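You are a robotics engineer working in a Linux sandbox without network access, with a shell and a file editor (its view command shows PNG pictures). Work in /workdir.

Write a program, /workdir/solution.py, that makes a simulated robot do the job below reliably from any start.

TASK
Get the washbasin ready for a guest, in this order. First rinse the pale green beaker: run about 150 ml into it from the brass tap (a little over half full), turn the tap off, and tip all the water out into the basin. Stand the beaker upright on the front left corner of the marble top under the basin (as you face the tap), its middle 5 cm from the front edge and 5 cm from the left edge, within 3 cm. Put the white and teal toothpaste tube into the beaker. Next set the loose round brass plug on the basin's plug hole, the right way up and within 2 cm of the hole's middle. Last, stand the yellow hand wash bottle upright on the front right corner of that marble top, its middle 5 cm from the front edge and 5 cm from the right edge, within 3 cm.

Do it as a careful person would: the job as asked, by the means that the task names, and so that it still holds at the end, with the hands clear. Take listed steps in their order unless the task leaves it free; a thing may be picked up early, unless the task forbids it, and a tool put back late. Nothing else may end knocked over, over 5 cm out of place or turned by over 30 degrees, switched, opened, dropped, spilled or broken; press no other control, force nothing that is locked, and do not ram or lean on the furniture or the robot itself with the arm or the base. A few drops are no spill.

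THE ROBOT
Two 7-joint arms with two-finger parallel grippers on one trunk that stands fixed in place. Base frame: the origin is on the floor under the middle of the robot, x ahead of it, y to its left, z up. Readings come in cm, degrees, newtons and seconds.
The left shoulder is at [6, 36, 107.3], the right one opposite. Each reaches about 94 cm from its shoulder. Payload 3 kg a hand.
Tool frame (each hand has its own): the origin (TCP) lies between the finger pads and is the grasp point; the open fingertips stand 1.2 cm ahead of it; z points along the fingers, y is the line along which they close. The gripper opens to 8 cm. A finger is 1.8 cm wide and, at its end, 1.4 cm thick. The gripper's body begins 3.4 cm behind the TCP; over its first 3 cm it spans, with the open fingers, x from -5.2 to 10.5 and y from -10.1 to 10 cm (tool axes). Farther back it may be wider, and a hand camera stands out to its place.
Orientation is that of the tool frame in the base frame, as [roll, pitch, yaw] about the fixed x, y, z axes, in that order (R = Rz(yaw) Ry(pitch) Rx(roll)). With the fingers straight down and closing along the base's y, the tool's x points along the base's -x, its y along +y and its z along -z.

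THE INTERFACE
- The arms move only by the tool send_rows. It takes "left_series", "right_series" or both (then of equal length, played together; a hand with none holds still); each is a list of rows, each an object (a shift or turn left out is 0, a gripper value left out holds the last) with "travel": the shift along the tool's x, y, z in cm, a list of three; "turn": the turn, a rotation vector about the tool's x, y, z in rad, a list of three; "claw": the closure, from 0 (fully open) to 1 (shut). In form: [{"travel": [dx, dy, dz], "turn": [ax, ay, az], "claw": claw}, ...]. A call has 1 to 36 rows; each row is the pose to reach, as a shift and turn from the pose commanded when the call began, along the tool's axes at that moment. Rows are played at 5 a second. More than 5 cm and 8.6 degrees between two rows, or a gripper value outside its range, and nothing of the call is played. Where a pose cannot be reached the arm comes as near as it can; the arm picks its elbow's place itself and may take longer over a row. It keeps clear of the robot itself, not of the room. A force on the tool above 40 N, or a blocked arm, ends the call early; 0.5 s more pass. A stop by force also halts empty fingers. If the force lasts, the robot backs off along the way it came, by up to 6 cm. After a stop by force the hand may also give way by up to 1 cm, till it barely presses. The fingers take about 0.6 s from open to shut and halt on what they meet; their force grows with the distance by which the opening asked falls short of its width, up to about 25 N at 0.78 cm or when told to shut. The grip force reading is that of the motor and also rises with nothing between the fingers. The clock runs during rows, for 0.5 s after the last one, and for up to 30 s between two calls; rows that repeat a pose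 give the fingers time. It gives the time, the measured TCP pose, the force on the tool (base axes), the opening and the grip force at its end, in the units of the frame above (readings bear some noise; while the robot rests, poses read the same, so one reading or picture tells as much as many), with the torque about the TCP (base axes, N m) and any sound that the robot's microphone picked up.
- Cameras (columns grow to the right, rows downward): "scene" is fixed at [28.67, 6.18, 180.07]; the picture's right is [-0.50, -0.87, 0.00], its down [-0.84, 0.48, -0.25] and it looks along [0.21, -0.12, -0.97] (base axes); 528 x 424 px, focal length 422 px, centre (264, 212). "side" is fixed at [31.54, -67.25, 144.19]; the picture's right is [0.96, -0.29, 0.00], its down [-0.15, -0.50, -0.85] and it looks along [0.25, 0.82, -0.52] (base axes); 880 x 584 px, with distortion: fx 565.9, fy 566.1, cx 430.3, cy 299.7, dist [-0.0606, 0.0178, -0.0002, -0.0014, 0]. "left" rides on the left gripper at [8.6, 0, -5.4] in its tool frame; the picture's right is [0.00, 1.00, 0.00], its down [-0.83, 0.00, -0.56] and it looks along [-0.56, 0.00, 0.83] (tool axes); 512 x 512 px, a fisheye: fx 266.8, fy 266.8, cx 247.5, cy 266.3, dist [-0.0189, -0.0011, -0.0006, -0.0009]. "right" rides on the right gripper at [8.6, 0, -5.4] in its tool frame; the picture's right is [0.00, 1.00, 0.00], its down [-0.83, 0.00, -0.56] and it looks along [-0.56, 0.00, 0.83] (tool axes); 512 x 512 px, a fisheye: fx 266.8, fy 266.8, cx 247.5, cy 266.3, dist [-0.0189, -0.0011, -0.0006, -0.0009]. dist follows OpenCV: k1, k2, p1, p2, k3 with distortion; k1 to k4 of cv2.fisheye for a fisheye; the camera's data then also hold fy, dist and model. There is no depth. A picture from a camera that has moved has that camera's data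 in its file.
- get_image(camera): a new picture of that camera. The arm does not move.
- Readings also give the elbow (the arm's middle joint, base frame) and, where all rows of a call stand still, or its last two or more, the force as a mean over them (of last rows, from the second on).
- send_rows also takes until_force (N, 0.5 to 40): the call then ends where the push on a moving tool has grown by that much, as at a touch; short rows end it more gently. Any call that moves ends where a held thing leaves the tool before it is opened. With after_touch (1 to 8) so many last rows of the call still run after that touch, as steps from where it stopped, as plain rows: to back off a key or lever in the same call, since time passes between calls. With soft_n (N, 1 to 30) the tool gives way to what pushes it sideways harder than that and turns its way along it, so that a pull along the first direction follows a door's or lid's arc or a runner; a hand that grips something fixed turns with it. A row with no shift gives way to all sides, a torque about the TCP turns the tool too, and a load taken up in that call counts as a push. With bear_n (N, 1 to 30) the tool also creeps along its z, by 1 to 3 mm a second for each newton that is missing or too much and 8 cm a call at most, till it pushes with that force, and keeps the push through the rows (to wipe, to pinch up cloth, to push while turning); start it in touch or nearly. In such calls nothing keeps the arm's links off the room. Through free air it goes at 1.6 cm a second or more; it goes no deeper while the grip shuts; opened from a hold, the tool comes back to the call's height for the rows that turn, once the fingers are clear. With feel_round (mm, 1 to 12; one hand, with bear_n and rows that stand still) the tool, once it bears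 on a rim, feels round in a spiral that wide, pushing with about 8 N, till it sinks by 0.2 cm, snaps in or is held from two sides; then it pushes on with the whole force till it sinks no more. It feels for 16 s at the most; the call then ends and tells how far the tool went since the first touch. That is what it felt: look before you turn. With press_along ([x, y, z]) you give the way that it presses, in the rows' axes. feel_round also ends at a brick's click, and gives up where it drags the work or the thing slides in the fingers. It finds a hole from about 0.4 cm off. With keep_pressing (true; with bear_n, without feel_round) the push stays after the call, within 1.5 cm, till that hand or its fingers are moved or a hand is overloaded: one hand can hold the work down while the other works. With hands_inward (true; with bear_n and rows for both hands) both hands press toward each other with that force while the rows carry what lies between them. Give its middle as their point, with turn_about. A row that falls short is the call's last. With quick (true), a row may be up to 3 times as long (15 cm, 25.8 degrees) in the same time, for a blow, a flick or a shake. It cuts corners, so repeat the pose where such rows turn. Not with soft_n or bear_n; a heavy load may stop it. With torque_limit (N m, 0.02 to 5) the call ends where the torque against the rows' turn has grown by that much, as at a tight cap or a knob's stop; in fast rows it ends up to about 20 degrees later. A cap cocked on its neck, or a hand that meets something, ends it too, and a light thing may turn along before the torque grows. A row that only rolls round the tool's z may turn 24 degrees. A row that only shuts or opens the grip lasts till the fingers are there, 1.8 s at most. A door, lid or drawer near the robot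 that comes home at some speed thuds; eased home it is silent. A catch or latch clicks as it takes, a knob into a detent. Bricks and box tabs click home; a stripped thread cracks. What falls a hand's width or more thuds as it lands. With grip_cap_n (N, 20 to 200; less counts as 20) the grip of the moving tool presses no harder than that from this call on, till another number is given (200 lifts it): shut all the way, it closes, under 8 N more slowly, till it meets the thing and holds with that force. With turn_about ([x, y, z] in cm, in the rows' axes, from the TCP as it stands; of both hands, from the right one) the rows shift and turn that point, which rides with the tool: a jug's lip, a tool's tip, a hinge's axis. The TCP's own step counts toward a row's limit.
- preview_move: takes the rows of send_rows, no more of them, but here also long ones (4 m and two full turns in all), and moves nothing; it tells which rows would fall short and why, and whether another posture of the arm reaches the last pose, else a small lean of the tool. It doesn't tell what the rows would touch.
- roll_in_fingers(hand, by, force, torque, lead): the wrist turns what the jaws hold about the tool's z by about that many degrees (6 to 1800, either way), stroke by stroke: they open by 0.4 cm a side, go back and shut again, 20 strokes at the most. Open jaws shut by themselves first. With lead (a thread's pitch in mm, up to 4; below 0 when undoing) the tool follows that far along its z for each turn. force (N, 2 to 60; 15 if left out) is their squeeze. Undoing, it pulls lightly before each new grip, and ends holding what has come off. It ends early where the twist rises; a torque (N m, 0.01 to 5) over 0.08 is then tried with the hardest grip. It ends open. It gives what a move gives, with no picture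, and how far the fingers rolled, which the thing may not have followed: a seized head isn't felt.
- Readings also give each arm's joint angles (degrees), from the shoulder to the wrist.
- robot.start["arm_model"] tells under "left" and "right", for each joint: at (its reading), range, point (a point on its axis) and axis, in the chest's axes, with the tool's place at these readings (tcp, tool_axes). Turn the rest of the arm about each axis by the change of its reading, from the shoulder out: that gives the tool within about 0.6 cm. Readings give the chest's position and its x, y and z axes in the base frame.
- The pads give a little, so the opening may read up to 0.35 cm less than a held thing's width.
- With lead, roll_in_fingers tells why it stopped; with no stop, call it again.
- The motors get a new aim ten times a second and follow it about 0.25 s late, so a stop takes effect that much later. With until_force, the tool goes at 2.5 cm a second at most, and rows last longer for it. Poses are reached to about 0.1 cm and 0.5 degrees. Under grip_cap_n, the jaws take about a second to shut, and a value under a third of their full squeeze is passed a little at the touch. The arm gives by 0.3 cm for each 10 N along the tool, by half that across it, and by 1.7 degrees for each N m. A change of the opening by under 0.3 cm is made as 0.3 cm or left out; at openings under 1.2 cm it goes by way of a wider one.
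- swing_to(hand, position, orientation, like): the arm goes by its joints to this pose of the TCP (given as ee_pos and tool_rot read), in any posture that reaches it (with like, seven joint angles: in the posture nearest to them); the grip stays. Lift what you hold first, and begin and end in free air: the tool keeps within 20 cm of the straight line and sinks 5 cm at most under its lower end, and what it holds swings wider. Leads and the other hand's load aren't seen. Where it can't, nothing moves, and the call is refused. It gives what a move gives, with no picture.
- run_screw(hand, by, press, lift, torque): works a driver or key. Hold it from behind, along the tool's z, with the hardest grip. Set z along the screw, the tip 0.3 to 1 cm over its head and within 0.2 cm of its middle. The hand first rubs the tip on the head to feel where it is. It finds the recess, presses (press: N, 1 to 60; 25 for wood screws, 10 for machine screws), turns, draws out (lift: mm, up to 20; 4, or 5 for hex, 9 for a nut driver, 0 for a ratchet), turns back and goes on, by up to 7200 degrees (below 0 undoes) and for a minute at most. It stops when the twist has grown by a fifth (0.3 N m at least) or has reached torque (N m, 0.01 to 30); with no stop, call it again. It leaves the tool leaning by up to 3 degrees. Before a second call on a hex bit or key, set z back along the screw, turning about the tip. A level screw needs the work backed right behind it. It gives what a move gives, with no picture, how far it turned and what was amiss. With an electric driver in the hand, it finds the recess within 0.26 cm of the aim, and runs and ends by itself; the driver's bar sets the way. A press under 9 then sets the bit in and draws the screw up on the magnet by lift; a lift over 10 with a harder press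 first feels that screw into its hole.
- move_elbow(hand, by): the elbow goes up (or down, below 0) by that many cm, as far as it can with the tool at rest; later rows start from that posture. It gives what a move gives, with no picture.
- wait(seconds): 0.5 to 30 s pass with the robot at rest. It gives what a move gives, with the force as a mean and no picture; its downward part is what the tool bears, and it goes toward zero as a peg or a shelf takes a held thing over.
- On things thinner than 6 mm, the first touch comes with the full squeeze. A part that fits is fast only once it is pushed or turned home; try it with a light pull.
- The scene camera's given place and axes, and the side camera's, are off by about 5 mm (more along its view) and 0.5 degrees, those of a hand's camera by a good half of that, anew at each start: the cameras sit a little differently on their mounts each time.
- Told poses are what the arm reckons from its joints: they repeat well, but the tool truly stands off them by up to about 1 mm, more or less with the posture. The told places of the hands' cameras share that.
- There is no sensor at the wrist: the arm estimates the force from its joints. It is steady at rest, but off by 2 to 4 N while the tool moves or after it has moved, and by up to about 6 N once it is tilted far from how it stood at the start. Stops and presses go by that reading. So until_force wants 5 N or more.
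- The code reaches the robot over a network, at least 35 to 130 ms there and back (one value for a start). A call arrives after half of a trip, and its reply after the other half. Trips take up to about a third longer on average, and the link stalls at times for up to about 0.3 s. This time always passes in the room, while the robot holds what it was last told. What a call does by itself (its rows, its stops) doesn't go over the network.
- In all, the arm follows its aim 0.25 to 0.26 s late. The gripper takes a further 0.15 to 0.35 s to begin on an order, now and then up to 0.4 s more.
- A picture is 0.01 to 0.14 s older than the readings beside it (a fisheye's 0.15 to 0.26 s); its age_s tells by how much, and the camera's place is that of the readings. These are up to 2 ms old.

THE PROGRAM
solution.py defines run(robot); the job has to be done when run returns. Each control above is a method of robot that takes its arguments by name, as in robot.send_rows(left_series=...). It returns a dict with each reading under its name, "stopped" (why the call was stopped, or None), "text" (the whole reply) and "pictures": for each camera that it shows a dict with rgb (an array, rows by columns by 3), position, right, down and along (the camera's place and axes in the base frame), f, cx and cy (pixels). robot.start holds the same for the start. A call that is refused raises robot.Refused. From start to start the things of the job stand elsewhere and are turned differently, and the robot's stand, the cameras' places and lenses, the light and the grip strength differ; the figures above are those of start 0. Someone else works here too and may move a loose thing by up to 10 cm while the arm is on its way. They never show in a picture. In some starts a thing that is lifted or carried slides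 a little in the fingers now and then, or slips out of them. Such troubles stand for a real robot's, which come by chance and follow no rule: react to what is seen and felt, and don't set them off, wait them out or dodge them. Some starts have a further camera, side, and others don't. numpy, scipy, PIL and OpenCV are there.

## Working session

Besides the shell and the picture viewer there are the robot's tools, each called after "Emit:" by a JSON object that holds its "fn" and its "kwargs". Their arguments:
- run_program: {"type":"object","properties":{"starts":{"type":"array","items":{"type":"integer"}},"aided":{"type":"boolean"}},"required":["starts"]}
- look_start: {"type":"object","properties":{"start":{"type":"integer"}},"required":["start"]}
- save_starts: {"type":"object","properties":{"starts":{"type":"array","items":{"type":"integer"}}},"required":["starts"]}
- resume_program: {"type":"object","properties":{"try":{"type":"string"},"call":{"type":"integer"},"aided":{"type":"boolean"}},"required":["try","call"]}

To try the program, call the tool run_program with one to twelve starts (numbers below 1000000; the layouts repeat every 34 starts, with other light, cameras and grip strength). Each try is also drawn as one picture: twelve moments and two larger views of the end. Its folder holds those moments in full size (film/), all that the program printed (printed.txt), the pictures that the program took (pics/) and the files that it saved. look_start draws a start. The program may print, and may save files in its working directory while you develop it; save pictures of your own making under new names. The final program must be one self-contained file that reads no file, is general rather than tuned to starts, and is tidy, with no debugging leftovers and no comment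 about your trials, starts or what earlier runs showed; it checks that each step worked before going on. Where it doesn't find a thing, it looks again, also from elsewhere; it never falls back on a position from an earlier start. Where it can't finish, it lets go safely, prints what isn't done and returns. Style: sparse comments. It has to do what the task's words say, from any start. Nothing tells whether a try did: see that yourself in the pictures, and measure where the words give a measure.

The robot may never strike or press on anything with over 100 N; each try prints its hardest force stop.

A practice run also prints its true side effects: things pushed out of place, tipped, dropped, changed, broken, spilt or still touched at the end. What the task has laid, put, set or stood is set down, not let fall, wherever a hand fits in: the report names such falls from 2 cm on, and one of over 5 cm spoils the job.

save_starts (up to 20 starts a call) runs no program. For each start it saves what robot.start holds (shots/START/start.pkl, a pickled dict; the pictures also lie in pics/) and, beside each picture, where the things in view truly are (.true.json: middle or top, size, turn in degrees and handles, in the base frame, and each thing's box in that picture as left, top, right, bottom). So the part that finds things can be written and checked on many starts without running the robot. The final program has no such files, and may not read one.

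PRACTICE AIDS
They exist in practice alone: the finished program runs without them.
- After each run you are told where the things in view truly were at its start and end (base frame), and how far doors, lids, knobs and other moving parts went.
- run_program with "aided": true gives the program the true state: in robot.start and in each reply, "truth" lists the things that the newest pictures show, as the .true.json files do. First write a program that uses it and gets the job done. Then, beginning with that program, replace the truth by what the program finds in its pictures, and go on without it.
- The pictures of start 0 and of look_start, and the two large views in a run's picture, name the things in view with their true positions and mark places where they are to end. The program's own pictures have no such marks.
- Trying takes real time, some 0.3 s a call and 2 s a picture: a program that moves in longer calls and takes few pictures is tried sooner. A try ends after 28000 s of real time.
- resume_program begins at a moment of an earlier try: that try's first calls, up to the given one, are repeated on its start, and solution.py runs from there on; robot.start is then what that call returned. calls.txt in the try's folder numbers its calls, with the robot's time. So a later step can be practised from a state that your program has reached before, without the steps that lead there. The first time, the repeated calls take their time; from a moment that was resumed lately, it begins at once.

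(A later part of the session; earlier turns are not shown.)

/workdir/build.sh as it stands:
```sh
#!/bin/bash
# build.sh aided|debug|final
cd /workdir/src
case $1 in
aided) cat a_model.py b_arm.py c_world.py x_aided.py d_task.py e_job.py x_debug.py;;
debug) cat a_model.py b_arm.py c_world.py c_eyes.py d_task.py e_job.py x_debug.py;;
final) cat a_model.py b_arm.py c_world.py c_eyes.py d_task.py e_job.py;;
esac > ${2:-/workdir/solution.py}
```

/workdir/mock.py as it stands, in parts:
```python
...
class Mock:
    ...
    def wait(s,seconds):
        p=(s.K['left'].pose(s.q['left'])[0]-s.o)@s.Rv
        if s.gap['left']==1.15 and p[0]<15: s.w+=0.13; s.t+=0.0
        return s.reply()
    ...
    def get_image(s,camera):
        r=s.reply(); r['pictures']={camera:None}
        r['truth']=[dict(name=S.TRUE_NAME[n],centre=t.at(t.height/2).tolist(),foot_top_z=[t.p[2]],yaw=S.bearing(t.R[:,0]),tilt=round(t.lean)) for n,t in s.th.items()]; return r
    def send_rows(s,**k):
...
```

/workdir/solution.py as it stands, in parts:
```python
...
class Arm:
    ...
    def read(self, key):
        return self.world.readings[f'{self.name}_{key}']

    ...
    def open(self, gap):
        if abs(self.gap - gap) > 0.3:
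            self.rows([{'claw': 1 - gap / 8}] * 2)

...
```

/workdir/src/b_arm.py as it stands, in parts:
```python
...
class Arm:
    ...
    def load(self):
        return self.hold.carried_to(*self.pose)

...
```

```bash
cd /workdir && python mock.py -v 33 2>&1 | grep "plan\|true" | head -24 | cut -c1-200; grep -h "  plan" runs/017_start169/log.txt | head -16 | cut -c1-200
```

```text
  plan right cost 0.79 t 0.4 [(30, 20, 0.1)]
  plan right cost 0.73 t 0.4 [(-30, 20, 0.1)]
  plan left cost 1.23 t 0.3 [(-30, 10, 0.9)]
  plan right cost 25.97 t 6.7 [(159, 72, 1.5), (174, 72, 0.2), (174, 72, 1.1), (159, 72, 0.2), (174, 72, 0.2), (174, 72, 0.0)]
  plan right cost 22.18 t 8.6 [(-2, 50, 3.0), (-2, 50, 0.0), (28, 50, 0.4), (13, 50, 1.2), (-2, 50, 0.2), (-2, 50, 0.0)]
  plan right cost 18.29 t 9.0 [(5, 50, 3.0), (-10, 50, 0.2), (35, 50, 0.2), (20, 50, 1.2), (5, 50, 0.2), (5, 50, 0.0)]
  plan left cost 19.76 t 0.6 [(-36, 20, 0.5), (-51, 20, 0.2), (-51, 20, 0.0)]
  plan right cost 8.11 t 0.6 [(-36, 20, 0.5), (-36, 20, 0.0), (-36, 20, 0.0)]
   true beaker [-8.84 19.87 81.  ] 0
  plan right cost 6.53 t 0.4 [(-36, 20, 0.0), (-36, 20, 0.0), (-36, 20, 0.0)]
   true beaker [-8.84 19.87 81.  ] 0
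  plan right cost 6.19 t 0.4 [(-36, 20, 0.0), (-36, 20, 0.0), (-36, 20, 0.0)]
  plan right cost 3.14 t 0.2 [(-36, 20, 0.0), (-36, 20, 0.0)]
  plan right cost 0.08 t 0.1 [(-36, 20, 0.0), (-36, 20, 0.0)]
   true beaker [-17.62  14.86  80.7 ] 0
  plan right cost 32.63 t 7.0 [(140, 72, 1.5), (170, 72, 0.3), (-175, 72, 0.9), (170, 72, 1.2), (170, 72, 0.0), (170, 72, 0.0)]
   true beaker [-17.62  14.86  80.7 ] 0
  plan right cost 23.78 t 8.3 [(144, 72, 1.0), (174, 72, 0.3), (174, 72, 1.1), (159, 72, 0.2), (174, 72, 0.2), (174, 72, 0.0)]
   true beaker [-17.62  14.86  80.7 ] 0
  plan right cost 21.75 t 8.4 [(144, 72, 0.0), (174, 72, 0.3), (174, 72, 1.1), (159, 72, 0.2), (174, 72, 0.2), (174, 72, 0.0)]
  plan right cost 21.32 t 5.6 [(174, 72, 0.3), (174, 72, 1.1), (159, 72, 0.2), (174, 72, 0.2), (174, 72, 0.0)]
  plan right cost 17.97 t 4.1 [(174, 72, 1.1), (159, 72, 0.2), (174, 72, 0.2), (174, 72, 0.0)]
  plan left cost 5.86 t 0.1 [(-27, 61, 0.0)]
  plan right cost 9.84 t 2.6 [(159, 72, 0.2), (174, 72, 0.2), (174, 72, 0.0)]
  plan right cost 0.72 t 0.9 [(30, 20, 0.1)]
  plan right cost 0.73 t 1.5 [(-30, 20, 0.1)]
  plan left cost 1.22 t 1.0 [(-30, 10, 0.9)]
  plan right cost 25.26 t 48.5 [(159, 72, 1.5), (174, 72, 0.2), (174, 72, 1.1), (159, 72, 0.2), (174, 72, 0.2), (174, 72, 0.0)]
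  plan right cost 25.87 t 42.3 [(163, 72, 1.5), (178, 72, 0.2), (178, 72, 1.0), (163, 72, 0.2), (178, 72, 0.2), (178, 72, 0.0)]
  plan right cost 19.30 t 43.1 [(5, 50, 3.0), (-10, 50, 0.2), (35, 50, 0.2), (20, 50, 1.2), (5, 50, 0.2), (5, 50, 0.0)]
  plan right cost 25.26 t 43.9 [(159, 72, 1.5), (174, 72, 0.2), (174, 72, 1.1), (159, 72, 0.2), (174, 72, 0.2), (174, 72, 0.0)]
  plan right cost 24.57 t 6.1 [(159, 72, 1.5), (174, 72, 0.2), (174, 72, 1.1), (159, 72, 0.2), (174, 72, 0.2), (174, 72, 0.0)]
  plan right cost 23.35 t 15.1 [(159, 72, 1.5), (174, 72, 0.2), (174, 72, 1.1), (159, 72, 0.2), (174, 72, 0.2), (174, 72, 0.0)]
  plan right cost 17.41 t 12.8 [(174, 73, 0.2), (174, 73, 1.1), (159, 73, 0.2), (174, 73, 0.2), (174, 73, 0.0)]
  plan right cost 13.45 t 3.8 [(174, 72, 1.1), (159, 72, 0.2), (174, 72, 0.2), (174, 72, 0.0)]
  plan left cost 5.32 t 0.3 [(-27, 61, 0.0)]
  plan right cost 5.89 t 2.9 [(159, 72, 0.2), (174, 72, 0.2), (174, 72, 0.0)]
  plan right cost 2.25 t 0.3 [(175, 72, 0.2), (175, 72, 0.0)]
  plan right cost 2.14 t 2.4 [(1, 0, 0.0), (1, 0, 0.0), (1, 0, 0.0), (-44, 0, 0.0)]
  plan right cost 1.14 t 1.1 [(1, 0, 0.0), (16, 0, 0.2), (46, 0, 0.3), (91, 0, 0.0)]
```

```bash
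cd /workdir && ./build.sh debug && python -c "import ast;ast.parse(open('solution.py').read())"
```

```text
(no output)
```

Emit:
{"fn": "run_program", "kwargs": {"starts": [161,160,165,167,170,171,172,173,174,175,176,177], "aided": true}}

```text
start 161: the program ran to its end; ended at 489 s after 223 calls; force stops 0; side effects: none; picture: runs/018_start161/film.png
truly, at the start (base frame, cm): rinsing beaker middle [32.7, 16.0, 81.0], turned 45.0 degrees; basin middle [53.7, 10.5, 83.9], turned 45.0 degrees; vanity top middle [53.5, 9.5, 76.0], turned 45.0 degrees; toothpaste tube middle [55.9, -14.9, 84.8], turned 45.0 degrees; basin plug middle [63.6, -8.5, 78.1], turned 45.0 degrees; plug hole top [53.7, 10.5, 78.7], turned 45.0 degrees; hand wash bottle middle [72.1, 1.3, 85.0], turned 57.0 degrees; temperature knob middle [59.9, 27.7, 112.2], turned to 0.0 degrees (shut -45.0, open 45.0); tap lever middle [59.2, 27.1, 107.1], turned to 0.0 degrees (shut 0.0, open 48.0); bottle cap middle [72.1, 1.3, 93.0], turned 57.0 degrees
truly, at the end (base frame, cm): rinsing beaker middle [29.8, 11.7, 81.0], turned 57.0 degrees; basin middle [53.7, 10.5, 83.9], turned 45.0 degrees; vanity top middle [53.5, 9.5, 76.0], turned 45.0 degrees; toothpaste tube middle [29.9, 11.8, 85.3], turned 45.0 degrees; basin plug middle [53.7, 10.5, 80.2], turned 19.0 degrees; plug hole top [53.7, 10.5, 78.7], turned 45.0 degrees; hand wash bottle middle [55.7, -14.3, 85.0], turned 57.0 degrees; temperature knob middle [59.9, 27.7, 112.2], turned to 0.8 degrees (shut -45.0, open 45.0); tap lever middle [59.1, 27.1, 107.1], turned to -0.0 degrees (shut 0.0, open 48.0)
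truly, parts that move: temperature knob turns from -45 (shut) to 45 (open) degrees: 0 at the start, 0 to 0.8 on the way, 0.8 at the end; tap lever turns from 0 (shut) to 48 (open) degrees: 0 at the start, 0 to 9.8 on the way, -0 at the end; vanity drawer slides from 0 (shut) to 300 (open) mm: 0 at the start, 0 to 0 on the way, 0 at the end
OFF plug [ -6.5 -20.4  76.6] lean 0 err [-4.6 -1 | plug is not in fingers

start 160: the program ran to its end; ended at 562 s after 247 calls; force stops 0; side effects: none; picture: runs/018_start160/film.png
truly, at the start (base frame, cm): rinsing beaker middle [53.5, 24.1, 81.0], turned 175.0 degrees; basin middle [60.4, 4.4, 83.9], turned 0.0 degrees; vanity top middle [59.6, 3.9, 76.0], turned 0.0 degrees; toothpaste tube middle [43.3, -15.1, 84.8], turned -158.0 degrees; basin plug middle [54.0, -16.0, 78.1], turned 0.0 degrees; plug hole top [60.4, 4.4, 78.7], turned 0.0 degrees; hand wash bottle middle [70.9, -16.1, 85.0], turned 85.0 degrees; bottle cap middle [70.9, -16.1, 93.0], turned 85.0 degrees; temperature knob middle [77.0, 12.3, 112.2], turned to 0.0 degrees (shut -45.0, open 45.0); tap lever middle [76.0, 12.3, 107.1], turned to 0.0 degrees (shut 0.0, open 48.0)
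truly, at the end (base frame, cm): rinsing beaker middle [44.2, 22.1, 81.0], turned 175.0 degrees; basin middle [60.4, 4.4, 83.9], turned 0.0 degrees; vanity top middle [59.6, 3.9, 76.0], turned 0.0 degrees; toothpaste tube middle [44.1, 21.9, 85.3], turned -157.0 degrees; basin plug middle [60.4, 4.5, 80.2], turned -26.0 degrees; plug hole top [60.4, 4.4, 78.7], turned 0.0 degrees; hand wash bottle middle [44.3, -14.3, 85.0], turned 70.0 degrees
truly, parts that move: temperature knob turns from -45 (shut) to 45 (open) degrees: 0 at the start, -0.7 to 0.9 on the way, 0.8 at the end; tap lever turns from 0 (shut) to 48 (open) degrees: 0 at the start, 0 to 9.8 on the way, -0 at the end; vanity drawer slides from 0 (shut) to 300 (open) mm: 0 at the start, 0 to 0 on the way, 0 at the end
OFF beaker [-6.7 18.9 76.6] lean 0 err [ 0.2 -0. | right: row 8: held thing left tool; commanded po | plug is not in fingers

start 165: the program ran to its end; ended at 530 s after 239 calls; force stops 0; side effects: none; picture: runs/018_start165/film.png
truly, at the start (base frame, cm): rinsing beaker middle [40.0, 23.4, 81.0], turned -117.0 degrees; basin middle [55.4, 4.4, 83.9], turned 0.0 degrees; vanity top middle [54.6, 3.9, 76.0], turned 0.0 degrees; toothpaste tube middle [39.0, -15.0, 84.8], turned 0.0 degrees; basin plug middle [49.0, -16.0, 78.1], turned 0.0 degrees; plug hole top [55.4, 4.4, 78.7], turned 0.0 degrees; hand wash bottle middle [66.0, -16.2, 85.0], turned -94.0 degrees; temperature knob middle [72.0, 12.3, 112.2], turned to 0.0 degrees (shut -45.0, open 45.0); tap lever middle [71.0, 12.3, 107.1], turned to 0.0 degrees (shut 0.0, open 48.0); bottle cap middle [66.0, -16.2, 93.0], turned -94.0 degrees
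truly, at the end (base frame, cm): rinsing beaker middle [39.1, 22.3, 81.0], turned -117.0 degrees; basin middle [55.4, 4.4, 83.9], turned 0.0 degrees; vanity top middle [54.6, 3.9, 76.0], turned 0.0 degrees; toothpaste tube middle [39.3, 22.2, 85.3], turned 16.0 degrees; basin plug middle [55.5, 4.4, 80.2], turned -46.0 degrees; plug hole top [55.4, 4.4, 78.7], turned 0.0 degrees; hand wash bottle middle [39.5, -14.4, 85.0], turned -94.0 degrees; bar of soap middle [38.0, -80.0, 79.0], turned -90.0 degrees; soap dish middle [38.0, -80.0, 77.8], turned -90.0 degrees
truly, parts that move: temperature knob turns from -45 (shut) to 45 (open) degrees: 0 at the start, 0 to 1.4 on the way, 1.4 at the end; tap lever turns from 0 (shut) to 48 (open) degrees: 0 at the start, 0 to 9.3 on the way, 0 at the end; soap pump slides from 0 (shut) to 13 (open) mm: -0 at the start, -0 to -0 on the way, -0 at the end; vanity drawer slides from 0 (shut) to 300 (open) mm: 0 at the start, 0 to 0 on the way, 0 at the end

start 167: the program ran to its end; ended at 442 s after 200 calls; force stops 0; side effects: none; picture: runs/018_start167/film.png
truly, at the start (base frame, cm): rinsing beaker middle [59.5, 23.2, 81.0], turned 0.0 degrees; basin middle [70.4, 4.4, 83.9], turned 0.0 degrees; vanity top middle [69.6, 3.9, 76.0], turned 0.0 degrees; toothpaste tube middle [54.0, -15.0, 84.8], turned 0.0 degrees; basin plug middle [51.6, -7.4, 78.1], turned 4.0 degrees; plug hole top [70.4, 4.4, 78.7], turned 0.0 degrees; hand wash bottle middle [83.3, -16.2, 85.0], turned 178.0 degrees; temperature knob middle [87.0, 12.3, 112.2], turned to 0.0 degrees (shut -45.0, open 45.0); tap lever middle [86.0, 12.3, 107.1], turned to 0.0 degrees (shut 0.0, open 48.0)
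truly, at the end (base frame, cm): rinsing beaker middle [54.3, 22.3, 81.0], turned 21.0 degrees; basin middle [70.4, 4.4, 83.9], turned 0.0 degrees; vanity top middle [69.6, 3.9, 76.0], turned 0.0 degrees; toothpaste tube middle [54.2, 22.5, 85.3], turned 0.0 degrees; basin plug middle [70.4, 4.4, 80.2], turned 4.0 degrees; plug hole top [70.4, 4.4, 78.7], turned 0.0 degrees; hand wash bottle middle [54.1, -14.4, 85.0], turned -152.0 degrees; bottle cap middle [54.1, -14.4, 93.0], turned -152.0 degrees
truly, parts that move: temperature knob turns from -45 (shut) to 45 (open) degrees: 0 at the start, -0.2 to 1 on the way, 1 at the end; tap lever turns from 0 (shut) to 48 (open) degrees: 0 at the start, 0 to 10.1 on the way, -0 at the end; vanity drawer slides from 0 (shut) to 300 (open) mm: 0 at the start, 0 to 0 on the way, 0 at the end

start 170: the program ran to its end; ended at 455 s after 215 calls; force stops 0; side effects: none; picture: runs/018_start170/film.png
truly, at the start (base frame, cm): rinsing beaker middle [47.5, 13.0, 81.0], turned -178.0 degrees; basin middle [65.4, -0.6, 83.9], turned 0.0 degrees; vanity top middle [64.6, -1.1, 76.0], turned 0.0 degrees; toothpaste tube middle [49.0, -20.0, 84.8], turned 0.0 degrees; basin plug middle [59.0, -21.0, 78.1], turned 0.0 degrees; plug hole top [65.4, -0.6, 78.7], turned 0.0 degrees; hand wash bottle middle [78.6, -19.1, 85.0], turned -84.0 degrees; bottle cap middle [78.6, -19.1, 93.0], turned -84.0 degrees; temperature knob middle [82.0, 7.3, 112.2], turned to 0.0 degrees (shut -45.0, open 45.0); tap lever middle [81.0, 7.3, 107.1], turned to 0.0 degrees (shut 0.0, open 48.0)
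truly, at the end (base frame, cm): rinsing beaker middle [49.3, 17.2, 81.0], turned -178.0 degrees; basin middle [65.4, -0.6, 83.9], turned 0.0 degrees; vanity top middle [64.6, -1.1, 76.0], turned 0.0 degrees; toothpaste tube middle [49.0, 17.2, 85.3], turned 3.0 degrees; basin plug middle [65.4, -0.5, 80.2], turned -26.0 degrees; plug hole top [65.4, -0.6, 78.7], turned 0.0 degrees; hand wash bottle middle [49.2, -19.4, 85.0], turned -84.0 degrees
truly, parts that move: temperature knob turns from -45 (shut) to 45 (open) degrees: 0 at the start, -0.6 to 0.2 on the way, 0.2 at the end; tap lever turns from 0 (shut) to 48 (open) degrees: 0 at the start, 0 to 10.2 on the way, -0 at the end; vanity drawer slides from 0 (shut) to 300 (open) mm: 0 at the start, 0 to 0 on the way, 0 at the end

start 171: the program ran to its end; ended at 515 s after 228 calls; force stops 0; side effects: none; picture: runs/018_start171/film.png
truly, at the start (base frame, cm): rinsing beaker middle [49.5, 23.2, 81.0], turned 0.0 degrees; basin middle [60.4, 4.4, 83.9], turned 0.0 degrees; vanity top middle [59.6, 3.9, 76.0], turned 0.0 degrees; toothpaste tube middle [44.0, -15.0, 84.8], turned 0.0 degrees; basin plug middle [54.0, -16.0, 78.1], turned 0.0 degrees; plug hole top [60.4, 4.4, 78.7], turned 0.0 degrees; hand wash bottle middle [73.6, -14.1, 85.0], turned -84.0 degrees; temperature knob middle [77.0, 12.3, 112.2], turned to 0.0 degrees (shut -45.0, open 45.0); tap lever middle [76.0, 12.3, 107.1], turned to 0.0 degrees (shut 0.0, open 48.0); bottle cap middle [73.6, -14.1, 93.0], turned -84.0 degrees
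truly, at the end (base frame, cm): rinsing beaker middle [44.1, 22.4, 81.0], turned 0.0 degrees; basin middle [60.4, 4.4, 83.9], turned 0.0 degrees; vanity top middle [59.6, 3.9, 76.0], turned 0.0 degrees; toothpaste tube middle [45.0, 22.3, 85.3], turned 0.0 degrees; basin plug middle [60.4, 4.4, 80.2], turned -30.0 degrees; plug hole top [60.4, 4.4, 78.7], turned 0.0 degrees; hand wash bottle middle [44.2, -14.5, 85.0], turned -99.0 degrees
truly, parts that move: temperature knob turns from -45 (shut) to 45 (open) degrees: 0 at the start, -0.3 to 1.3 on the way, 1.2 at the end; tap lever turns from 0 (shut) to 48 (open) degrees: 0 at the start, 0 to 9.8 on the way, -0 at the end; vanity drawer slides from 0 (shut) to 300 (open) mm: 0 at the start, 0 to 0 on the way, 0 at the end
HELD_OFF tube [-15.2 -16.3  96.1] lean 10 err [

start 172: the program ran to its end; ended at 472 s after 221 calls; force stops 0; side effects: none; picture: runs/018_start172/film.png
truly, at the start (base frame, cm): rinsing beaker middle [30.5, 14.3, 81.0], turned -133.0 degrees; basin middle [53.7, 10.5, 83.9], turned 45.0 degrees; vanity top middle [53.5, 9.5, 76.0], turned 45.0 degrees; toothpaste tube middle [55.9, -14.9, 84.8], turned 45.0 degrees; basin plug middle [63.6, -8.5, 78.1], turned 45.0 degrees; plug hole top [53.7, 10.5, 78.7], turned 45.0 degrees; hand wash bottle middle [76.2, 6.7, 85.0], turned -39.0 degrees; temperature knob middle [59.9, 27.7, 112.2], turned to 0.0 degrees (shut -45.0, open 45.0); tap lever middle [59.2, 27.1, 107.1], turned to 0.0 degrees (shut 0.0, open 48.0); bottle cap middle [76.2, 6.7, 93.0], turned -39.0 degrees
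truly, at the end (base frame, cm): rinsing beaker middle [29.4, 11.3, 81.0], turned -150.0 degrees; basin middle [53.7, 10.5, 83.9], turned 45.0 degrees; vanity top middle [53.5, 9.5, 76.0], turned 45.0 degrees; toothpaste tube middle [29.2, 10.9, 85.3], turned 46.0 degrees; basin plug middle [53.7, 10.5, 80.2], turned 44.0 degrees; plug hole top [53.7, 10.5, 78.7], turned 45.0 degrees; hand wash bottle middle [55.5, -14.5, 85.0], turned -39.0 degrees; temperature knob middle [59.9, 27.7, 112.2], turned to 0.5 degrees (shut -45.0, open 45.0); tap lever middle [59.2, 27.1, 107.1], turned to -0.0 degrees (shut 0.0, open 48.0)
truly, parts that move: temperature knob turns from -45 (shut) to 45 (open) degrees: 0 at the start, -0.6 to 0.5 on the way, 0.5 at the end; tap lever turns from 0 (shut) to 48 (open) degrees: 0 at the start, 0 to 9.2 on the way, -0 at the end; vanity drawer slides from 0 (shut) to 300 (open) mm: 0 at the start, 0 to 0 on the way, 0 at the end
HELD_OFF tube [-14.1 -16.2  94.3] lean 3 err [ 0

start 173: the program ran to its end; ended at 450 s after 207 calls; force stops 0; side effects: none; picture: runs/018_start173/film.png
truly, at the start (base frame, cm): rinsing beaker middle [47.4, 12.2, 81.0], turned 114.0 degrees; basin middle [60.4, -5.6, 83.9], turned 0.0 degrees; vanity top middle [59.6, -6.1, 76.0], turned 0.0 degrees; toothpaste tube middle [44.0, -25.0, 84.8], turned 0.0 degrees; basin plug middle [54.0, -26.0, 78.1], turned 0.0 degrees; plug hole top [60.4, -5.6, 78.7], turned 0.0 degrees; hand wash bottle middle [73.7, -26.5, 85.0], turned 2.0 degrees; temperature knob middle [77.0, 2.3, 112.2], turned to 0.0 degrees (shut -45.0, open 45.0); bottle cap middle [73.7, -26.5, 93.0], turned 2.0 degrees; tap lever middle [76.0, 2.3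, 107.1], turned to 0.0 degrees (shut 0.0, open 48.0)
truly, at the end (base frame, cm): rinsing beaker middle [44.2, 12.2, 81.0], turned 129.0 degrees; basin middle [60.4, -5.6, 83.9], turned 0.0 degrees; vanity top middle [59.6, -6.1, 76.0], turned 0.0 degrees; toothpaste tube middle [44.1, 12.0, 85.3], turned 2.0 degrees; basin plug middle [60.4, -5.6, 80.2], turned -30.0 degrees; plug hole top [60.4, -5.6, 78.7], turned 0.0 degrees; hand wash bottle middle [44.2, -24.6, 85.0], turned 91.0 degrees
truly, parts that move: temperature knob turns from -45 (shut) to 45 (open) degrees: 0 at the start, -0.3 to 0.2 on the way, 0.2 at the end; tap lever turns from 0 (shut) to 48 (open) degrees: 0 at the start, 0 to 9.5 on the way, -0 at the end; vanity drawer slides from 0 (shut) to 300 (open) mm: 0 at the start, 0 to 0 on the way, 0 at the end

start 174: the program ran to its end; ended at 490 s after 231 calls; force stops 0; side effects: none; picture: runs/018_start174/film.png
truly, at the start (base frame, cm): rinsing beaker middle [54.5, 23.2, 81.0], turned 0.0 degrees; basin middle [65.4, 4.4, 83.9], turned 0.0 degrees; vanity top middle [64.6, 3.9, 76.0], turned 0.0 degrees; toothpaste tube middle [49.0, -15.0, 84.8], turned 0.0 degrees; basin plug middle [64.7, -15.1, 78.1], turned -177.0 degrees; plug hole top [65.4, 4.4, 78.7], turned 0.0 degrees; hand wash bottle middle [74.4, -15.7, 85.0], turned -93.0 degrees; bottle cap middle [74.4, -15.7, 93.0], turned -93.0 degrees; temperature knob middle [82.0, 12.3, 112.2], turned to 0.0 degrees (shut -45.0, open 45.0); tap lever middle [81.0, 12.3, 107.1], turned to 0.0 degrees (shut 0.0, open 48.0)
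truly, at the end (base frame, cm): rinsing beaker middle [49.3, 22.3, 81.0], turned -1.0 degrees; basin middle [65.4, 4.4, 83.9], turned 0.0 degrees; vanity top middle [64.6, 3.9, 76.0], turned 0.0 degrees; toothpaste tube middle [49.5, 22.2, 85.3], turned 3.0 degrees; basin plug middle [65.4, 4.3, 80.2], turned 154.0 degrees; plug hole top [65.4, 4.4, 78.7], turned 0.0 degrees; hand wash bottle middle [49.4, -14.4, 85.0], turned -94.0 degrees
truly, parts that move: temperature knob turns from -45 (shut) to 45 (open) degrees: 0 at the start, -0.3 to 0.6 on the way, 0.6 at the end; tap lever turns from 0 (shut) to 48 (open) degrees: 0 at the start, 0 to 9.6 on the way, -0 at the end; vanity drawer slides from 0 (shut) to 300 (open) mm: 0 at the start, 0 to 0 on the way, 0 at the end
SLID tube [-14.8 -16.3  95.6] lean 6 err [ 0.5 -

start 175: the program ran to its end; ended at 578 s after 266 calls; force stops 0; side effects: none; picture: runs/018_start175/film.png
truly, at the start (base frame, cm): rinsing beaker middle [38.7, 17.4, 81.0], turned 72.0 degrees; basin middle [55.4, -0.6, 83.9], turned 0.0 degrees; vanity top middle [54.6, -1.1, 76.0], turned 0.0 degrees; toothpaste tube middle [39.0, -20.0, 84.8], turned 0.0 degrees; basin plug middle [49.0, -21.0, 78.1], turned 0.0 degrees; plug hole top [55.4, -0.6, 78.7], turned 0.0 degrees; hand wash bottle middle [68.6, -19.1, 85.0], turned -84.0 degrees; temperature knob middle [72.0, 7.3, 112.2], turned to 0.0 degrees (shut -45.0, open 45.0); tap lever middle [71.0, 7.3, 107.1], turned to 0.0 degrees (shut 0.0, open 48.0); bottle cap middle [68.6, -19.1, 93.0], turned -84.0 degrees
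truly, at the end (base frame, cm): rinsing beaker middle [39.3, 17.3, 81.0], turned 72.0 degrees; basin middle [55.4, -0.6, 83.9], turned 0.0 degrees; vanity top middle [54.6, -1.1, 76.0], turned 0.0 degrees; toothpaste tube middle [39.3, 17.4, 85.3], turned 16.0 degrees; basin plug middle [55.4, -0.7, 80.2], turned -15.0 degrees; plug hole top [55.4, -0.6, 78.7], turned 0.0 degrees; hand wash bottle middle [39.4, -19.5, 85.0], turned -129.0 degrees
truly, parts that move: temperature knob turns from -45 (shut) to 45 (open) degrees: 0 at the start, -0.2 to 1.1 on the way, 1.1 at the end; tap lever turns from 0 (shut) to 48 (open) degrees: 0 at the start, 0 to 10.3 on the way, 0 at the end; soap pump slides from 0 (shut) to 13 (open) mm: -0 at the start, -0 to -0 on the way, -0 at the end
beaker is not where it was

start 176: the program ran to its end; ended at 360 s after 216 calls; force stops 0; side effects: beaker broken; beaker was dropped, not set down; picture: runs/018_start176/film.png
truly, at the start (base frame, cm): rinsing beaker middle [31.0, 13.8, 81.0], turned 51.0 degrees; basin middle [53.7, 10.5, 83.9], turned 45.0 degrees; vanity top middle [53.5, 9.5, 76.0], turned 45.0 degrees; toothpaste tube middle [55.9, -14.9, 84.8], turned 45.0 degrees; basin plug middle [63.6, -8.5, 78.1], turned 45.0 degrees; plug hole top [53.7, 10.5, 78.7], turned 45.0 degrees; hand wash bottle middle [76.2, 6.7, 85.0], turned -39.0 degrees; temperature knob middle [59.9, 27.7, 112.2], turned to 0.0 degrees (shut -45.0, open 45.0); tap lever middle [59.2, 27.1, 107.1], turned to 0.0 degrees (shut 0.0, open 48.0)
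truly, at the end (base frame, cm): rinsing beaker middle [74.6, 1151.3, -6002.2], turned 67.0 degrees; basin middle [53.7, 10.5, 83.9], turned 45.0 degrees; vanity top middle [53.5, 9.5, 76.0], turned 45.0 degrees; toothpaste tube middle [55.9, -14.9, 84.8], turned 45.0 degrees; basin plug middle [63.6, -8.5, 78.1], turned 45.0 degrees; plug hole top [53.7, 10.5, 78.7], turned 45.0 degrees; hand wash bottle middle [76.2, 6.7, 85.0], turned -39.0 degrees; temperature knob middle [59.9, 27.7, 112.2], turned to 0.0 degrees (shut -45.0, open 45.0); tap lever middle [59.2, 27.1, 107.1], turned to 0.0 degrees (shut 0.0, open 48.0)
truly, parts that move: temperature knob turns from -45 (shut) to 45 (open) degrees: 0 at the start, 0 to 0 on the way, 0 at the end; tap lever turns from 0 (shut) to 48 (open) degrees: 0 at the start, 0 to 0 on the way, 0 at the end; vanity drawer slides from 0 (shut) to 300 (open) mm: 0 at the start, 0 to 0 on the way, 0 at the end
right: row 12: held thing left tool; commanded p | beaker is not in fingers | not found: beaker | Not done: rinse beaker | Not done: stand beaker on front left corner | Not done: put tube into beaker | Not done: set plug on plug hole | Not done: stand bottle on front right corner

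start 177: the program ran to its end; ended at 530 s after 249 calls; force stops 0; side effects: none; picture: runs/018_start177/film.png
truly, at the start (base frame, cm): rinsing beaker middle [57.9, 19.4, 81.0], turned -5.0 degrees; basin middle [65.4, -0.6, 83.9], turned 0.0 degrees; vanity top middle [64.6, -1.1, 76.0], turned 0.0 degrees; toothpaste tube middle [49.0, -20.0, 84.8], turned 0.0 degrees; basin plug middle [57.1, -21.1, 78.1], turned 82.0 degrees; plug hole top [65.4, -0.6, 78.7], turned 0.0 degrees; hand wash bottle middle [72.3, -21.8, 85.0], turned -3.0 degrees; temperature knob middle [82.0, 7.3, 112.2], turned to 0.0 degrees (shut -45.0, open 45.0); tap lever middle [81.0, 7.3, 107.1], turned to 0.0 degrees (shut 0.0, open 48.0); bottle cap middle [72.3, -21.8, 93.0], turned -3.0 degrees
truly, at the end (base frame, cm): rinsing beaker middle [49.2, 17.3, 81.0], turned -5.0 degrees; basin middle [65.4, -0.6, 83.9], turned 0.0 degrees; vanity top middle [64.6, -1.1, 76.0], turned 0.0 degrees; toothpaste tube middle [49.4, 17.2, 85.3], turned 7.0 degrees; basin plug middle [65.2, -0.7, 80.6], turned 68.0 degrees; plug hole top [65.4, -0.6, 78.7], turned 0.0 degrees; hand wash bottle middle [49.3, -19.5, 85.0], turned 12.0 degrees
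truly, parts that move: temperature knob turns from -45 (shut) to 45 (open) degrees: 0 at the start, 0 to 1.3 on the way, 1.3 at the end; tap lever turns from 0 (shut) to 48 (open) degrees: 0 at the start, 0 to 10.1 on the way, -0 at the end; vanity drawer slides from 0 (shut) to 300 (open) mm: 0 at the start, 0 to 0 on the way, 0 at the end
right: row 10: held thing left tool; commanded p | tube is not in fingers | OFF plug [ 0.2  0.1 78.7] lean 3 err [ 0.6  0.3
```

```bash
cd /workdir; grep -n "" runs/018_start176/log.txt | sed -n '24,100p' | grep -v "travel<" | cut -c1-250 | head -40
```

```text
24:   any bottle 5 ev1.32 s2.92 [ 13.2 -18.6  76.6] lean 0 err [0.1 0.1 0. ] true tilt 0
25:   any plug 5 ev1.74 s3.78 [ -6.5 -20.4  76.6] lean 0 err [0.1 0.1 0. ] true tilt 0
26:   any tube 5 ev1.11 s3.26 [-16.5 -19.4  76.6] lean 0 err [0.1 0.1 0. ] true tilt 0
29:  plan right cost 19.74 t 36.2 [(172, 72, 1.5), (157, 72, 0.2), (172, 72, 1.2), (157, 72, 0.2), (157, 72, 0.0), (157, 72, 0.0)]
30:  plan right cost 26.21 t 61.3 [(163, 72, 1.5), (163, 72, 0.0), (178, 72, 1.0), (163, 72, 1.2), (163, 72, 0.0), (163, 72, 0.0)]
31:  plan right cost 30.67 t 50.1 [(125, 72, 1.5), (140, 72, 0.2), (-175, 72, 0.9), (170, 72, 2.2), (155, 72, 0.2), (155, 72, 0.0)]
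32:  plan right cost 19.74 t 45.9 [(172, 72, 1.5), (157, 72, 0.2), (172, 72, 1.2), (157, 72, 0.2), (157, 72, 0.0), (157, 72, 0.0)]
39:   confirm beaker ev0.50 s0.95 [-13.7  18.4  76.6] lean 0 err [ 0.1 -0.   0. ] true tilt 0 | top ev0.50 s0.95 [-13.7  18.4  76.6] pic 9
40:  plan right cost 16.44 t 19.3 [(172, 72, 0.0), (157, 72, 0.2), (172, 72, 1.2), (157, 72, 0.2), (157, 72, 0.0), (157, 72, 0.0)]
41:#33 93.1 pick<rinse r [-19.3  19.1  87.1] q [   8   33   63  151 -145   78  -32] F [0.1, 0.2, -0.9] gap 8.02 0.1    
42:   confirm beaker ev0.47 s0.89 [-13.7  18.4  76.6] lean 0 err [ 0.1 -0.   0. ] true tilt 0 | top ev0.47 s0.89 [-13.7  18.4  76.6] pic 10
43:  plan right cost 16.23 t 28.0 [(172, 72, 0.0), (157, 72, 0.2), (172, 72, 1.2), (157, 72, 0.2), (157, 72, 0.0), (157, 72, 0.0)]
44:#35 105.6 pick<rinse r [-14.3  18.4  83.9] q [  13   41   54  142 -152   77  -35] F [-1.0, 0.4, -1.6] gap 8.02 0.1    
45:#36 107.7 shut<pick<rinse r [-14.3  18.4  83.9] q [  13   42   54  142 -151   77  -35] F [-0.4, 0.7, -1.7] gap 7.03 38.4    
46:   held beaker [-13.7  18.4  76.6] lean 0 err [0. 0. 0.] true tilt 0 0.0 ev0.41 s0.75 ev0.41 s0.74 pic 11
47:  plan right cost 14.40 t 20.9 [(156, 72, 0.2), (171, 72, 1.2), (156, 72, 0.2), (156, 72, 0.0), (156, 72, 0.0)]
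48:#38 114.2 convey<carry<rinse r [-14.3  18.5  85.4] q [  12   39   56  143 -149   75  -35] F [0.9, 0.8, -5.5] gap 7.03 38.0    
49:#39 116.0 convey<carry<rinse r [-15.9  16.8  85.3] q [  14   41   58  143 -135   88  -33] F [-0.4, 2.3, -3.8] gap 7.03 37.8    
50:#40 118.8 convey<carry<rinse r [-15.8  16.8  93.8] q [   1   28   75  145 -125   78  -38] F [0.4, 0.6, -4.0] gap 0.0 29.5  stopped in row 12 (right hand): the held thing left the tool; the commanded pose is now th  
51:Trouble: the right arm stopped: stopped in row 12 (right hand): the held thing left the tool; the commanded pose is now the measured one
52:the beaker is not in the fingers
53:#41 120.4 open<recover r [-15.8  16.8  93.8] q [   1   28   75  145 -125   78  -38] F [0.4, 0.3, -4.0] gap 4.48 0.1    
54:#42 125.0 withdraw<recover r [-19.6  16.9 103.1] q [ -32   29  112  152 -115   78  -49] F [0.2, 0.5, -3.2] gap 4.48 0.0    
62:  plan left cost 1.15 t 0.6 [(-150, 35, 0.5)]
67:   any beaker 2 ev-0.01 s0.12 [18.4 -8.1 76.6] lean 0 err [-805.2 -797.6 6083.2] true tilt 119
68:  plan left cost 1.48 t 0.7 [(-90, 0, 0.7)]
71:   any beaker 4 ev-0.03 s0.24 [18.5 -8.  76.6] lean 0 err [-805.  -797.5 6083.2] true tilt 119
74:  plan right cost 0.72 t 1.0 [(-30, 20, 0.1)]
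79:   any beaker 5 ev-0.05 s0.36 [18.5 -8.  76.6] lean 0 err [-805.1 -797.6 6083.2] true tilt 119
80:  plan right cost 6.89 t 0.4 [(90, 20, 6.5)]
85:   any beaker 5 ev-0.04 s0.32 [18.5 -7.7 76.6] lean 0 err [-805.1 -797.2 6083.2] true tilt 119
90:  plan left cost 2.26 t 0.4 [(-150, 20, 0.1)]
96:   any beaker 5 ev-0.04 s0.34 [18.6 -7.6 76.6] lean 0 err [-805.  -797.2 6083.2] true tilt 119
```

View /workdir/runs/018_start176/film.png

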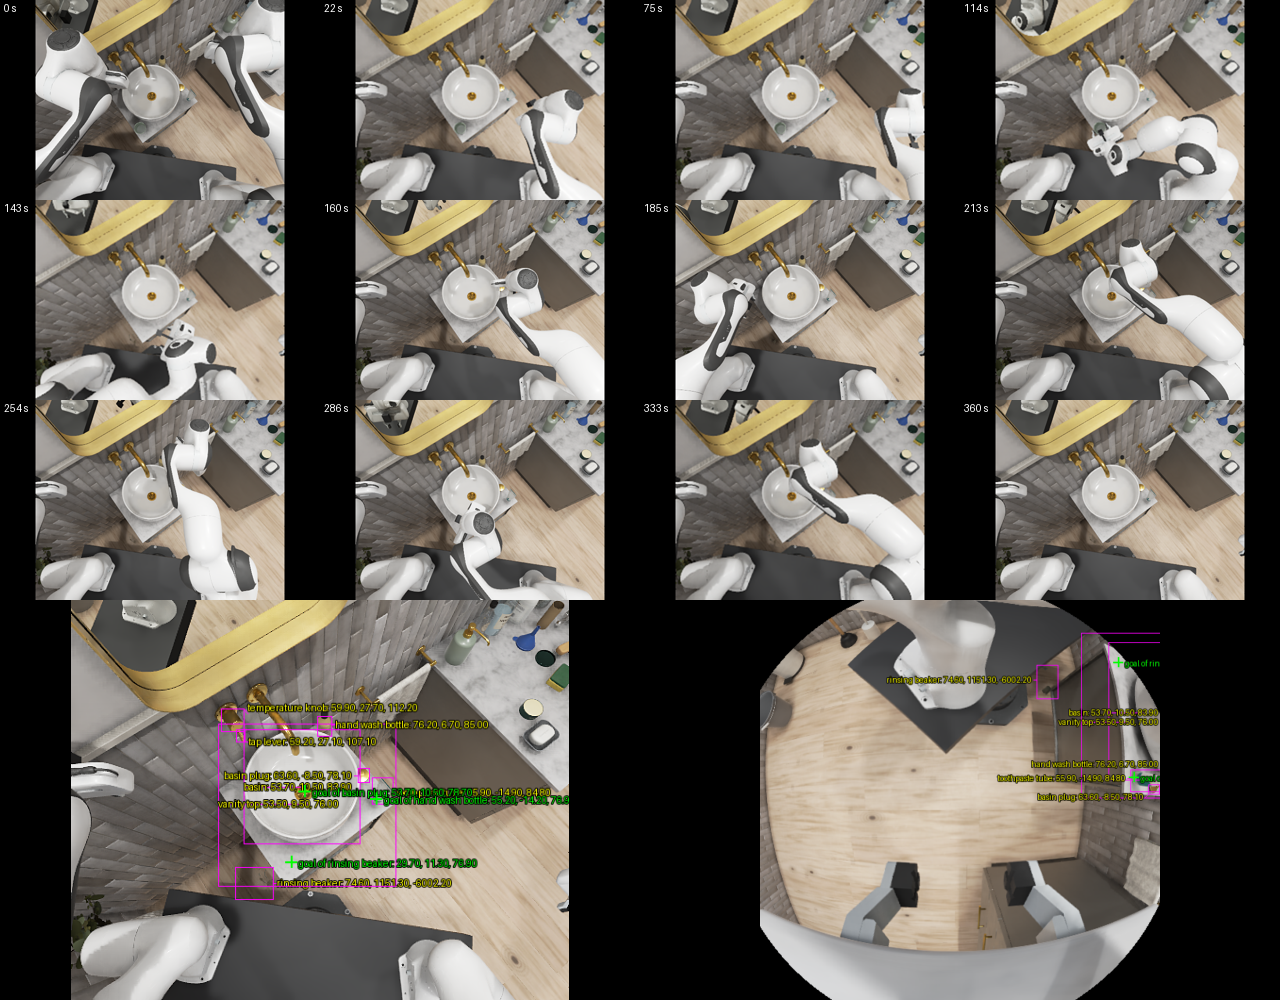

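```bash
cd /workdir && python - <<'E'
import pickle,glob
L,P=pickle.load(open('runs/018_start176/xlog.pkl','rb'))
for i in (39,40): print(L[i][0], [ (k,v) for k,v in L[i][3].items() if k in('text',)][0][1][:1500]); print('--')
E
for f in runs/01[3-8]_*/log.txt; do grep -B4 "is not in the fingers" $f | grep "^#" | tail -3 | sed -E 's/ q \[[^]]*\]//; s/<[a-z_<]*//' | cut -c1-110 | sed "s|^|$(basename $(dirname $f)) |"; done
```

```text
send_rows time_s: 118.8
left_ee_pos: [33.09, 43.24, 128.87]
left_tool_rot: [179.9, 4.8, -164.9]
left_contact_force: [-0.1, -1.0, 0.2]
left_wrist_torque: [0.11, 0.01, -0.11]
left_finger_gap: 8.02
left_gripper_force: 0.1
left_joint angles: [-14.5, -49.9, -0.2, 129.8, -0.3, 95.2, 0.4]
left_elbow: [-12.2, 31.3, 133.99]
right_ee_pos: [30.7, 11.2, 93.83]
right_tool_rot: [-179.9, -72.0, 21.5]
right_contact_force: [0.4, 0.6, -4.0]
right_wrist_torque: [0.21, -0.38, -0.3]
right_finger_gap: 0.0
right_gripper_force: 29.5
right_joint angles: [0.6, 28.3, 74.7, 145.4, -124.6, 78.3, -38.1]
right_elbow: [22.79, -27.9, 134.1]
right joints allow a turn about the tool's z of: [190.0, -170.0]
chest position: [0.0, -0.02, 107.31]
chest axes: [[1.0, 0.0, -0.0001], [0.0, 1.0, 0.0], [0.0001, 0.0, 1.0]]
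stopped in row 12 (right hand): the held thing left the tool; the commanded pose is now the measured one
--
send_rows time_s: 120.4
left_ee_pos: [33.08, 43.24, 128.87]
left_tool_rot: [179.9, 4.8, -164.9]
left_contact_force: [-0.2, -1.1, 0.1]
left_mean force: [-0.38, -0.96, 0.12]
left_wrist_torque: [0.13, 0.0, -0.1]
left_finger_gap: 8.02
left_gripper_force: 0.1
left_joint angles: [-14.5, -49.9, -0.2, 129.9, -0.3, 95.2, 0.4]
left_elbow: [-12.2, 31.3, 133.99]
right_ee_pos: [30.69, 11.19, 93.83]
right_tool_rot: [-180.0, -72.0, 21.5]
right_contact_force: [0.4, 0.3, -4.0]
right_mean force: [0.36, 0.41, -4.06]
right_wrist_torque: [0.22, -0.38, -0.27]
right_finger_gap: 4.48
right_gripper_force: 0.1
right_joint angles: [0.7, 28.3, 74.7, 145.4, -124.6, 78.3, -38.1]
right_elbow: [22.81, -27.81, 134.11]
right joints allow a turn about the tool's z of: [190.0, -170.0]
chest position: [-0.01, -0.02, 107.31]
chest axes: [[1.0, 0.0, 0.0], [0.0, 1.0, 0.0], [0.0, 0.0, 1.0]]
heard: crash
--
013_start25 #169 341.0 carry r [ -6.4 -20.4  81.1] F [-0.6, -0.2, -3.0] gap 0.0 34.1  stopped in row 4 (right hand): the h
013_start7 #142 291.2 carry r [-11.4 -18.4  81.1] F [0.8, -0.6, -2.4] gap 1.65 29.4    
013_start7 #143 293.3 carry r [-14.4 -16.2  81.1] F [1.6, -1.2, -2.3] gap 1.65 29.9    
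013_start7 #144 295.9 carry r [-14.4 -16.3  88.4] F [-1.2, -2.4, -2.3] gap 0.0 21.7  stopped in row 11 (right hand): the 
015_start137 #130 299.2 carry r [-16.3 -19.3  91.7] F [0.9, -0.4, -1.3] gap 1.22 32.0    
015_start137 #131 301.2 carry r [-14.6 -16.3  91.8] F [1.8, -0.5, 0.1] gap 1.22 32.0    
015_start137 #132 303.1 carry r [-14.6 -16.3  96.6] F [1.4, -0.7, 1.6] gap 0.0 25.4  stopped in row 8 (right hand): the hel
015_start143 #172 382.5 carry r [-15.6 -18.5  81.1] F [1.1, -0.6, -0.3] gap 1.63 40.2    
015_start143 #173 384.4 carry r [-14.4 -16.3  81.1] F [1.1, 0.6, 0.5] gap 0.0 30.9  stopped in row 6 (right hand): the held
015_start147 #138 304.3 carry r [-16.3 -19.3  91.8] F [-0.3, -0.4, -5.8] gap 1.22 38.0    
015_start147 #139 306.2 carry r [-14.6 -16.2  91.8] F [-0.8, -0.6, -3.0] gap 1.22 38.0    
015_start147 #140 308.6 carry r [-14.5 -16.3  98.5] F [-1.4, 0.9, -3.1] gap 0.0 29.1  stopped in row 10 (right hand): the h
016_start150 #193 430.9 carry r [-13.2 -15.5  81. ] F [2.8, 2.9, -0.5] gap 1.62 41.7    
016_start150 #194 432.2 carry r [-14.4 -16.3  81.1] F [3.2, 4.0, 1.5] gap 1.62 41.1    
016_start150 #195 434.8 carry r [-14.5 -16.2  88.6] F [3.2, 2.7, 1.2] gap 0.0 28.4  stopped in row 11 (right hand): the hel
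017_start162 #141 343.6 carry r [ -6.6 -20.5  81. ] F [0.5, -1.2, 1.1] gap 1.64 28.8    
017_start162 #142 345.8 carry r [-10.7 -18.7  81.1] F [-2.3, 1.7, 0.5] gap 1.64 28.5    
017_start162 #143 347.8 carry r [-14.5 -16.3  81.1] F [1.6, -0.4, 3.1] gap 0.0 21.4  stopped in row 8 (right hand): the hel
018_start160 #169 410.3 convey r [ -6.4 -20.2  81. ] F [-0.3, -0.1, -2.9] gap 1.64 21.1    
018_start160 #170 413.1 convey r [-10.6 -18.6  81.1] F [0.0, -0.2, -1.0] gap 0.0 16.3  stopped in row 8 (right hand): the h
018_start161 #138 339.9 pick r [ -6.6 -20.4  79.6] F [-0.6, -1.1, 1.1] gap 4.49 0.0    
018_start161 #139 342.6 shut r [ -6.6 -20.4  79.6] F [-1.0, -1.9, 1.1] gap 0.0 25.4    
018_start176 #38 114.2 convey r [-14.3  18.5  85.4] F [0.9, 0.8, -5.5] gap 7.03 38.0    
018_start176 #39 116.0 convey r [-15.9  16.8  85.3] F [-0.4, 2.3, -3.8] gap 7.03 37.8    
018_start176 #40 118.8 convey r [-15.8  16.8  93.8] F [0.4, 0.6, -4.0] gap 0.0 29.5  stopped in row 12 (right hand): the he
018_start177 #136 308.9 convey r [-16.3 -19.4  91.8] F [0.8, -0.6, -1.4] gap 1.2 33.6    
018_start177 #137 310.9 convey r [-14.5 -16.3  91.8] F [0.1, 0.8, -2.4] gap 1.2 34.4    
018_start177 #138 313.2 convey r [-14.5 -16.3  98.3] F [-1.0, -1.1, -0.7] gap 0.0 26.7  stopped in row 10 (right hand): the
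```

```bash
cd /workdir && grep -n "" runs/018_start176/calls.txt | sed -n '36,44p' | cut -c1-200; python - <<'E'
import pickle
L,P=pickle.load(open('runs/018_start176/xlog.pkl','rb'))
k=L[39][1]
open('solution.py','w').write('''
K=%r
def show(r):
    t=r.get('truth'); t=t['things'] if isinstance(t,dict) else t or []
    print(r['time_s'],r['right_ee_pos'],r['right_finger_gap'],r.get('stopped'),[l for l in r['text'].split('\\n') if 'heard' in l],[(x['centre'],x.get('tilt')) for x in t if 'beaker' in x['name']])
def run(robot):
    show(robot.send_rows(**K))
    for c in ('right','scene','right','scene'): show(robot.get_image(camera=c))
'''%k)
E
```

```text
36:36 107.7 s send_rows
37:37 108.0 s get_image
38:38 114.2 s send_rows
39:39 116.0 s send_rows
40:40 118.8 s send_rows
41:41 120.4 s send_rows
42:42 125.0 s send_rows
43:43 126.3 s swing_to
44:44 127.4 s swing_to
```

Emit:
{"fn": "resume_program", "kwargs": {"try": "018_start176", "call": 39, "aided": true}}

```text
start 176: the program crashed; ended at 119 s after 2 calls; force stops 0; side effects: beaker tipped; beaker was dropped, not set down; picture: runs/019_start176/film.png
truly, at the start (base frame, cm): rinsing beaker middle [31.0, 13.8, 81.0], turned 51.0 degrees; basin middle [53.7, 10.5, 83.9], turned 45.0 degrees; vanity top middle [53.5, 9.5, 76.0], turned 45.0 degrees; toothpaste tube middle [55.9, -14.9, 84.8], turned 45.0 degrees; basin plug middle [63.6, -8.5, 78.1], turned 45.0 degrees; plug hole top [53.7, 10.5, 78.7], turned 45.0 degrees; hand wash bottle middle [76.2, 6.7, 85.0], turned -39.0 degrees; temperature knob middle [59.9, 27.7, 112.2], turned to 0.0 degrees (shut -45.0, open 45.0); tap lever middle [59.2, 27.1, 107.1], turned to 0.0 degrees (shut 0.0, open 48.0)
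truly, at the end (base frame, cm): rinsing beaker middle [23.1, -1.5, 55.4], turned -150.0 degrees; basin middle [53.7, 10.5, 83.9], turned 45.0 degrees; vanity top middle [53.5, 9.5, 76.0], turned 45.0 degrees; toothpaste tube middle [55.9, -14.9, 84.8], turned 45.0 degrees; basin plug middle [63.6, -8.5, 78.1], turned 45.0 degrees; plug hole top [53.7, 10.5, 78.7], turned 45.0 degrees; hand wash bottle middle [76.2, 6.7, 85.0], turned -39.0 degrees; temperature knob middle [59.9, 27.7, 112.2], turned to 0.0 degrees (shut -45.0, open 45.0); tap lever middle [59.2, 27.1, 107.1], turned to 0.0 degrees (shut 0.0, open 48.0)
truly, parts that move: temperature knob turns from -45 (shut) to 45 (open) degrees: 0 at the start, 0 to 0 on the way, 0 at the end; tap lever turns from 0 (shut) to 48 (open) degrees: 0 at the start, 0 to 0 on the way, 0 at the end; vanity drawer slides from 0 (shut) to 300 (open) mm: 0 at the start, 0 to 0 on the way, 0 at the end
118.9 [30.66, 11.17, 93.78] 0.0 stopped in row 12 (right hand): the held thing left the tool; the commanded pose is now the measured one [] [([24.6, -0.6, 66.4], 139)]
Traceback (most recent call last):
  File "solution.py", line 8, in run
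    for c in ('right','scene','right','scene'): show(robot.get_image(camera=c))
                                                ~~~~^^^^^^^^^^^^^^^^^^^^^^^^^^^
  File "solution.py", line 5, in show
    print(r['time_s'],r['right_ee_pos'],r['right_finger_gap'],r.get('stopped'),[l for l in r['text'].split('\n') if 'heard' in l],[(x['centre'],x.get('tilt')) for x in t if 'beaker' in x['name']])
          ~^^^^^^^^^^
KeyError: 'time_s'
```

```bash
cd /workdir && cat > mkx.py <<'E'
import pickle,sys
L,P=pickle.load(open('runs/018_start176/xlog.pkl','rb'))
force,ahead=float(sys.argv[1]),float(sys.argv[2])
K=[L[i][1] for i in (35,37,38,39)]
K[0]['grip_cap_n']=force
open('solution.py','w').write('''
import time
K=%r
def show(r):
    t=r.get('truth'); t=t['things'] if isinstance(t,dict) else t or []
    print(r.get('time_s'),r.get('right_ee_pos'),r.get('right_finger_gap'),r.get('right_gripper_force'),(r.get('stopped') or '')[:18],[(x['centre'],x.get('tilt')) for x in t if 'beaker' in x['name']])
def run(robot):
    if %f: robot.send_rows(right_series=[{'travel':[0,0,%f]}])
    robot.send_rows(**K[0]); time.sleep(4.5)
    for k in K[1:]:
        r=robot.send_rows(**k)
        if r['stopped']: break
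    show(r); show(robot.wait(seconds=1.5))
'''%(K,ahead,ahead))
E
python mkx.py 20 0
```

```text
(no output)
```

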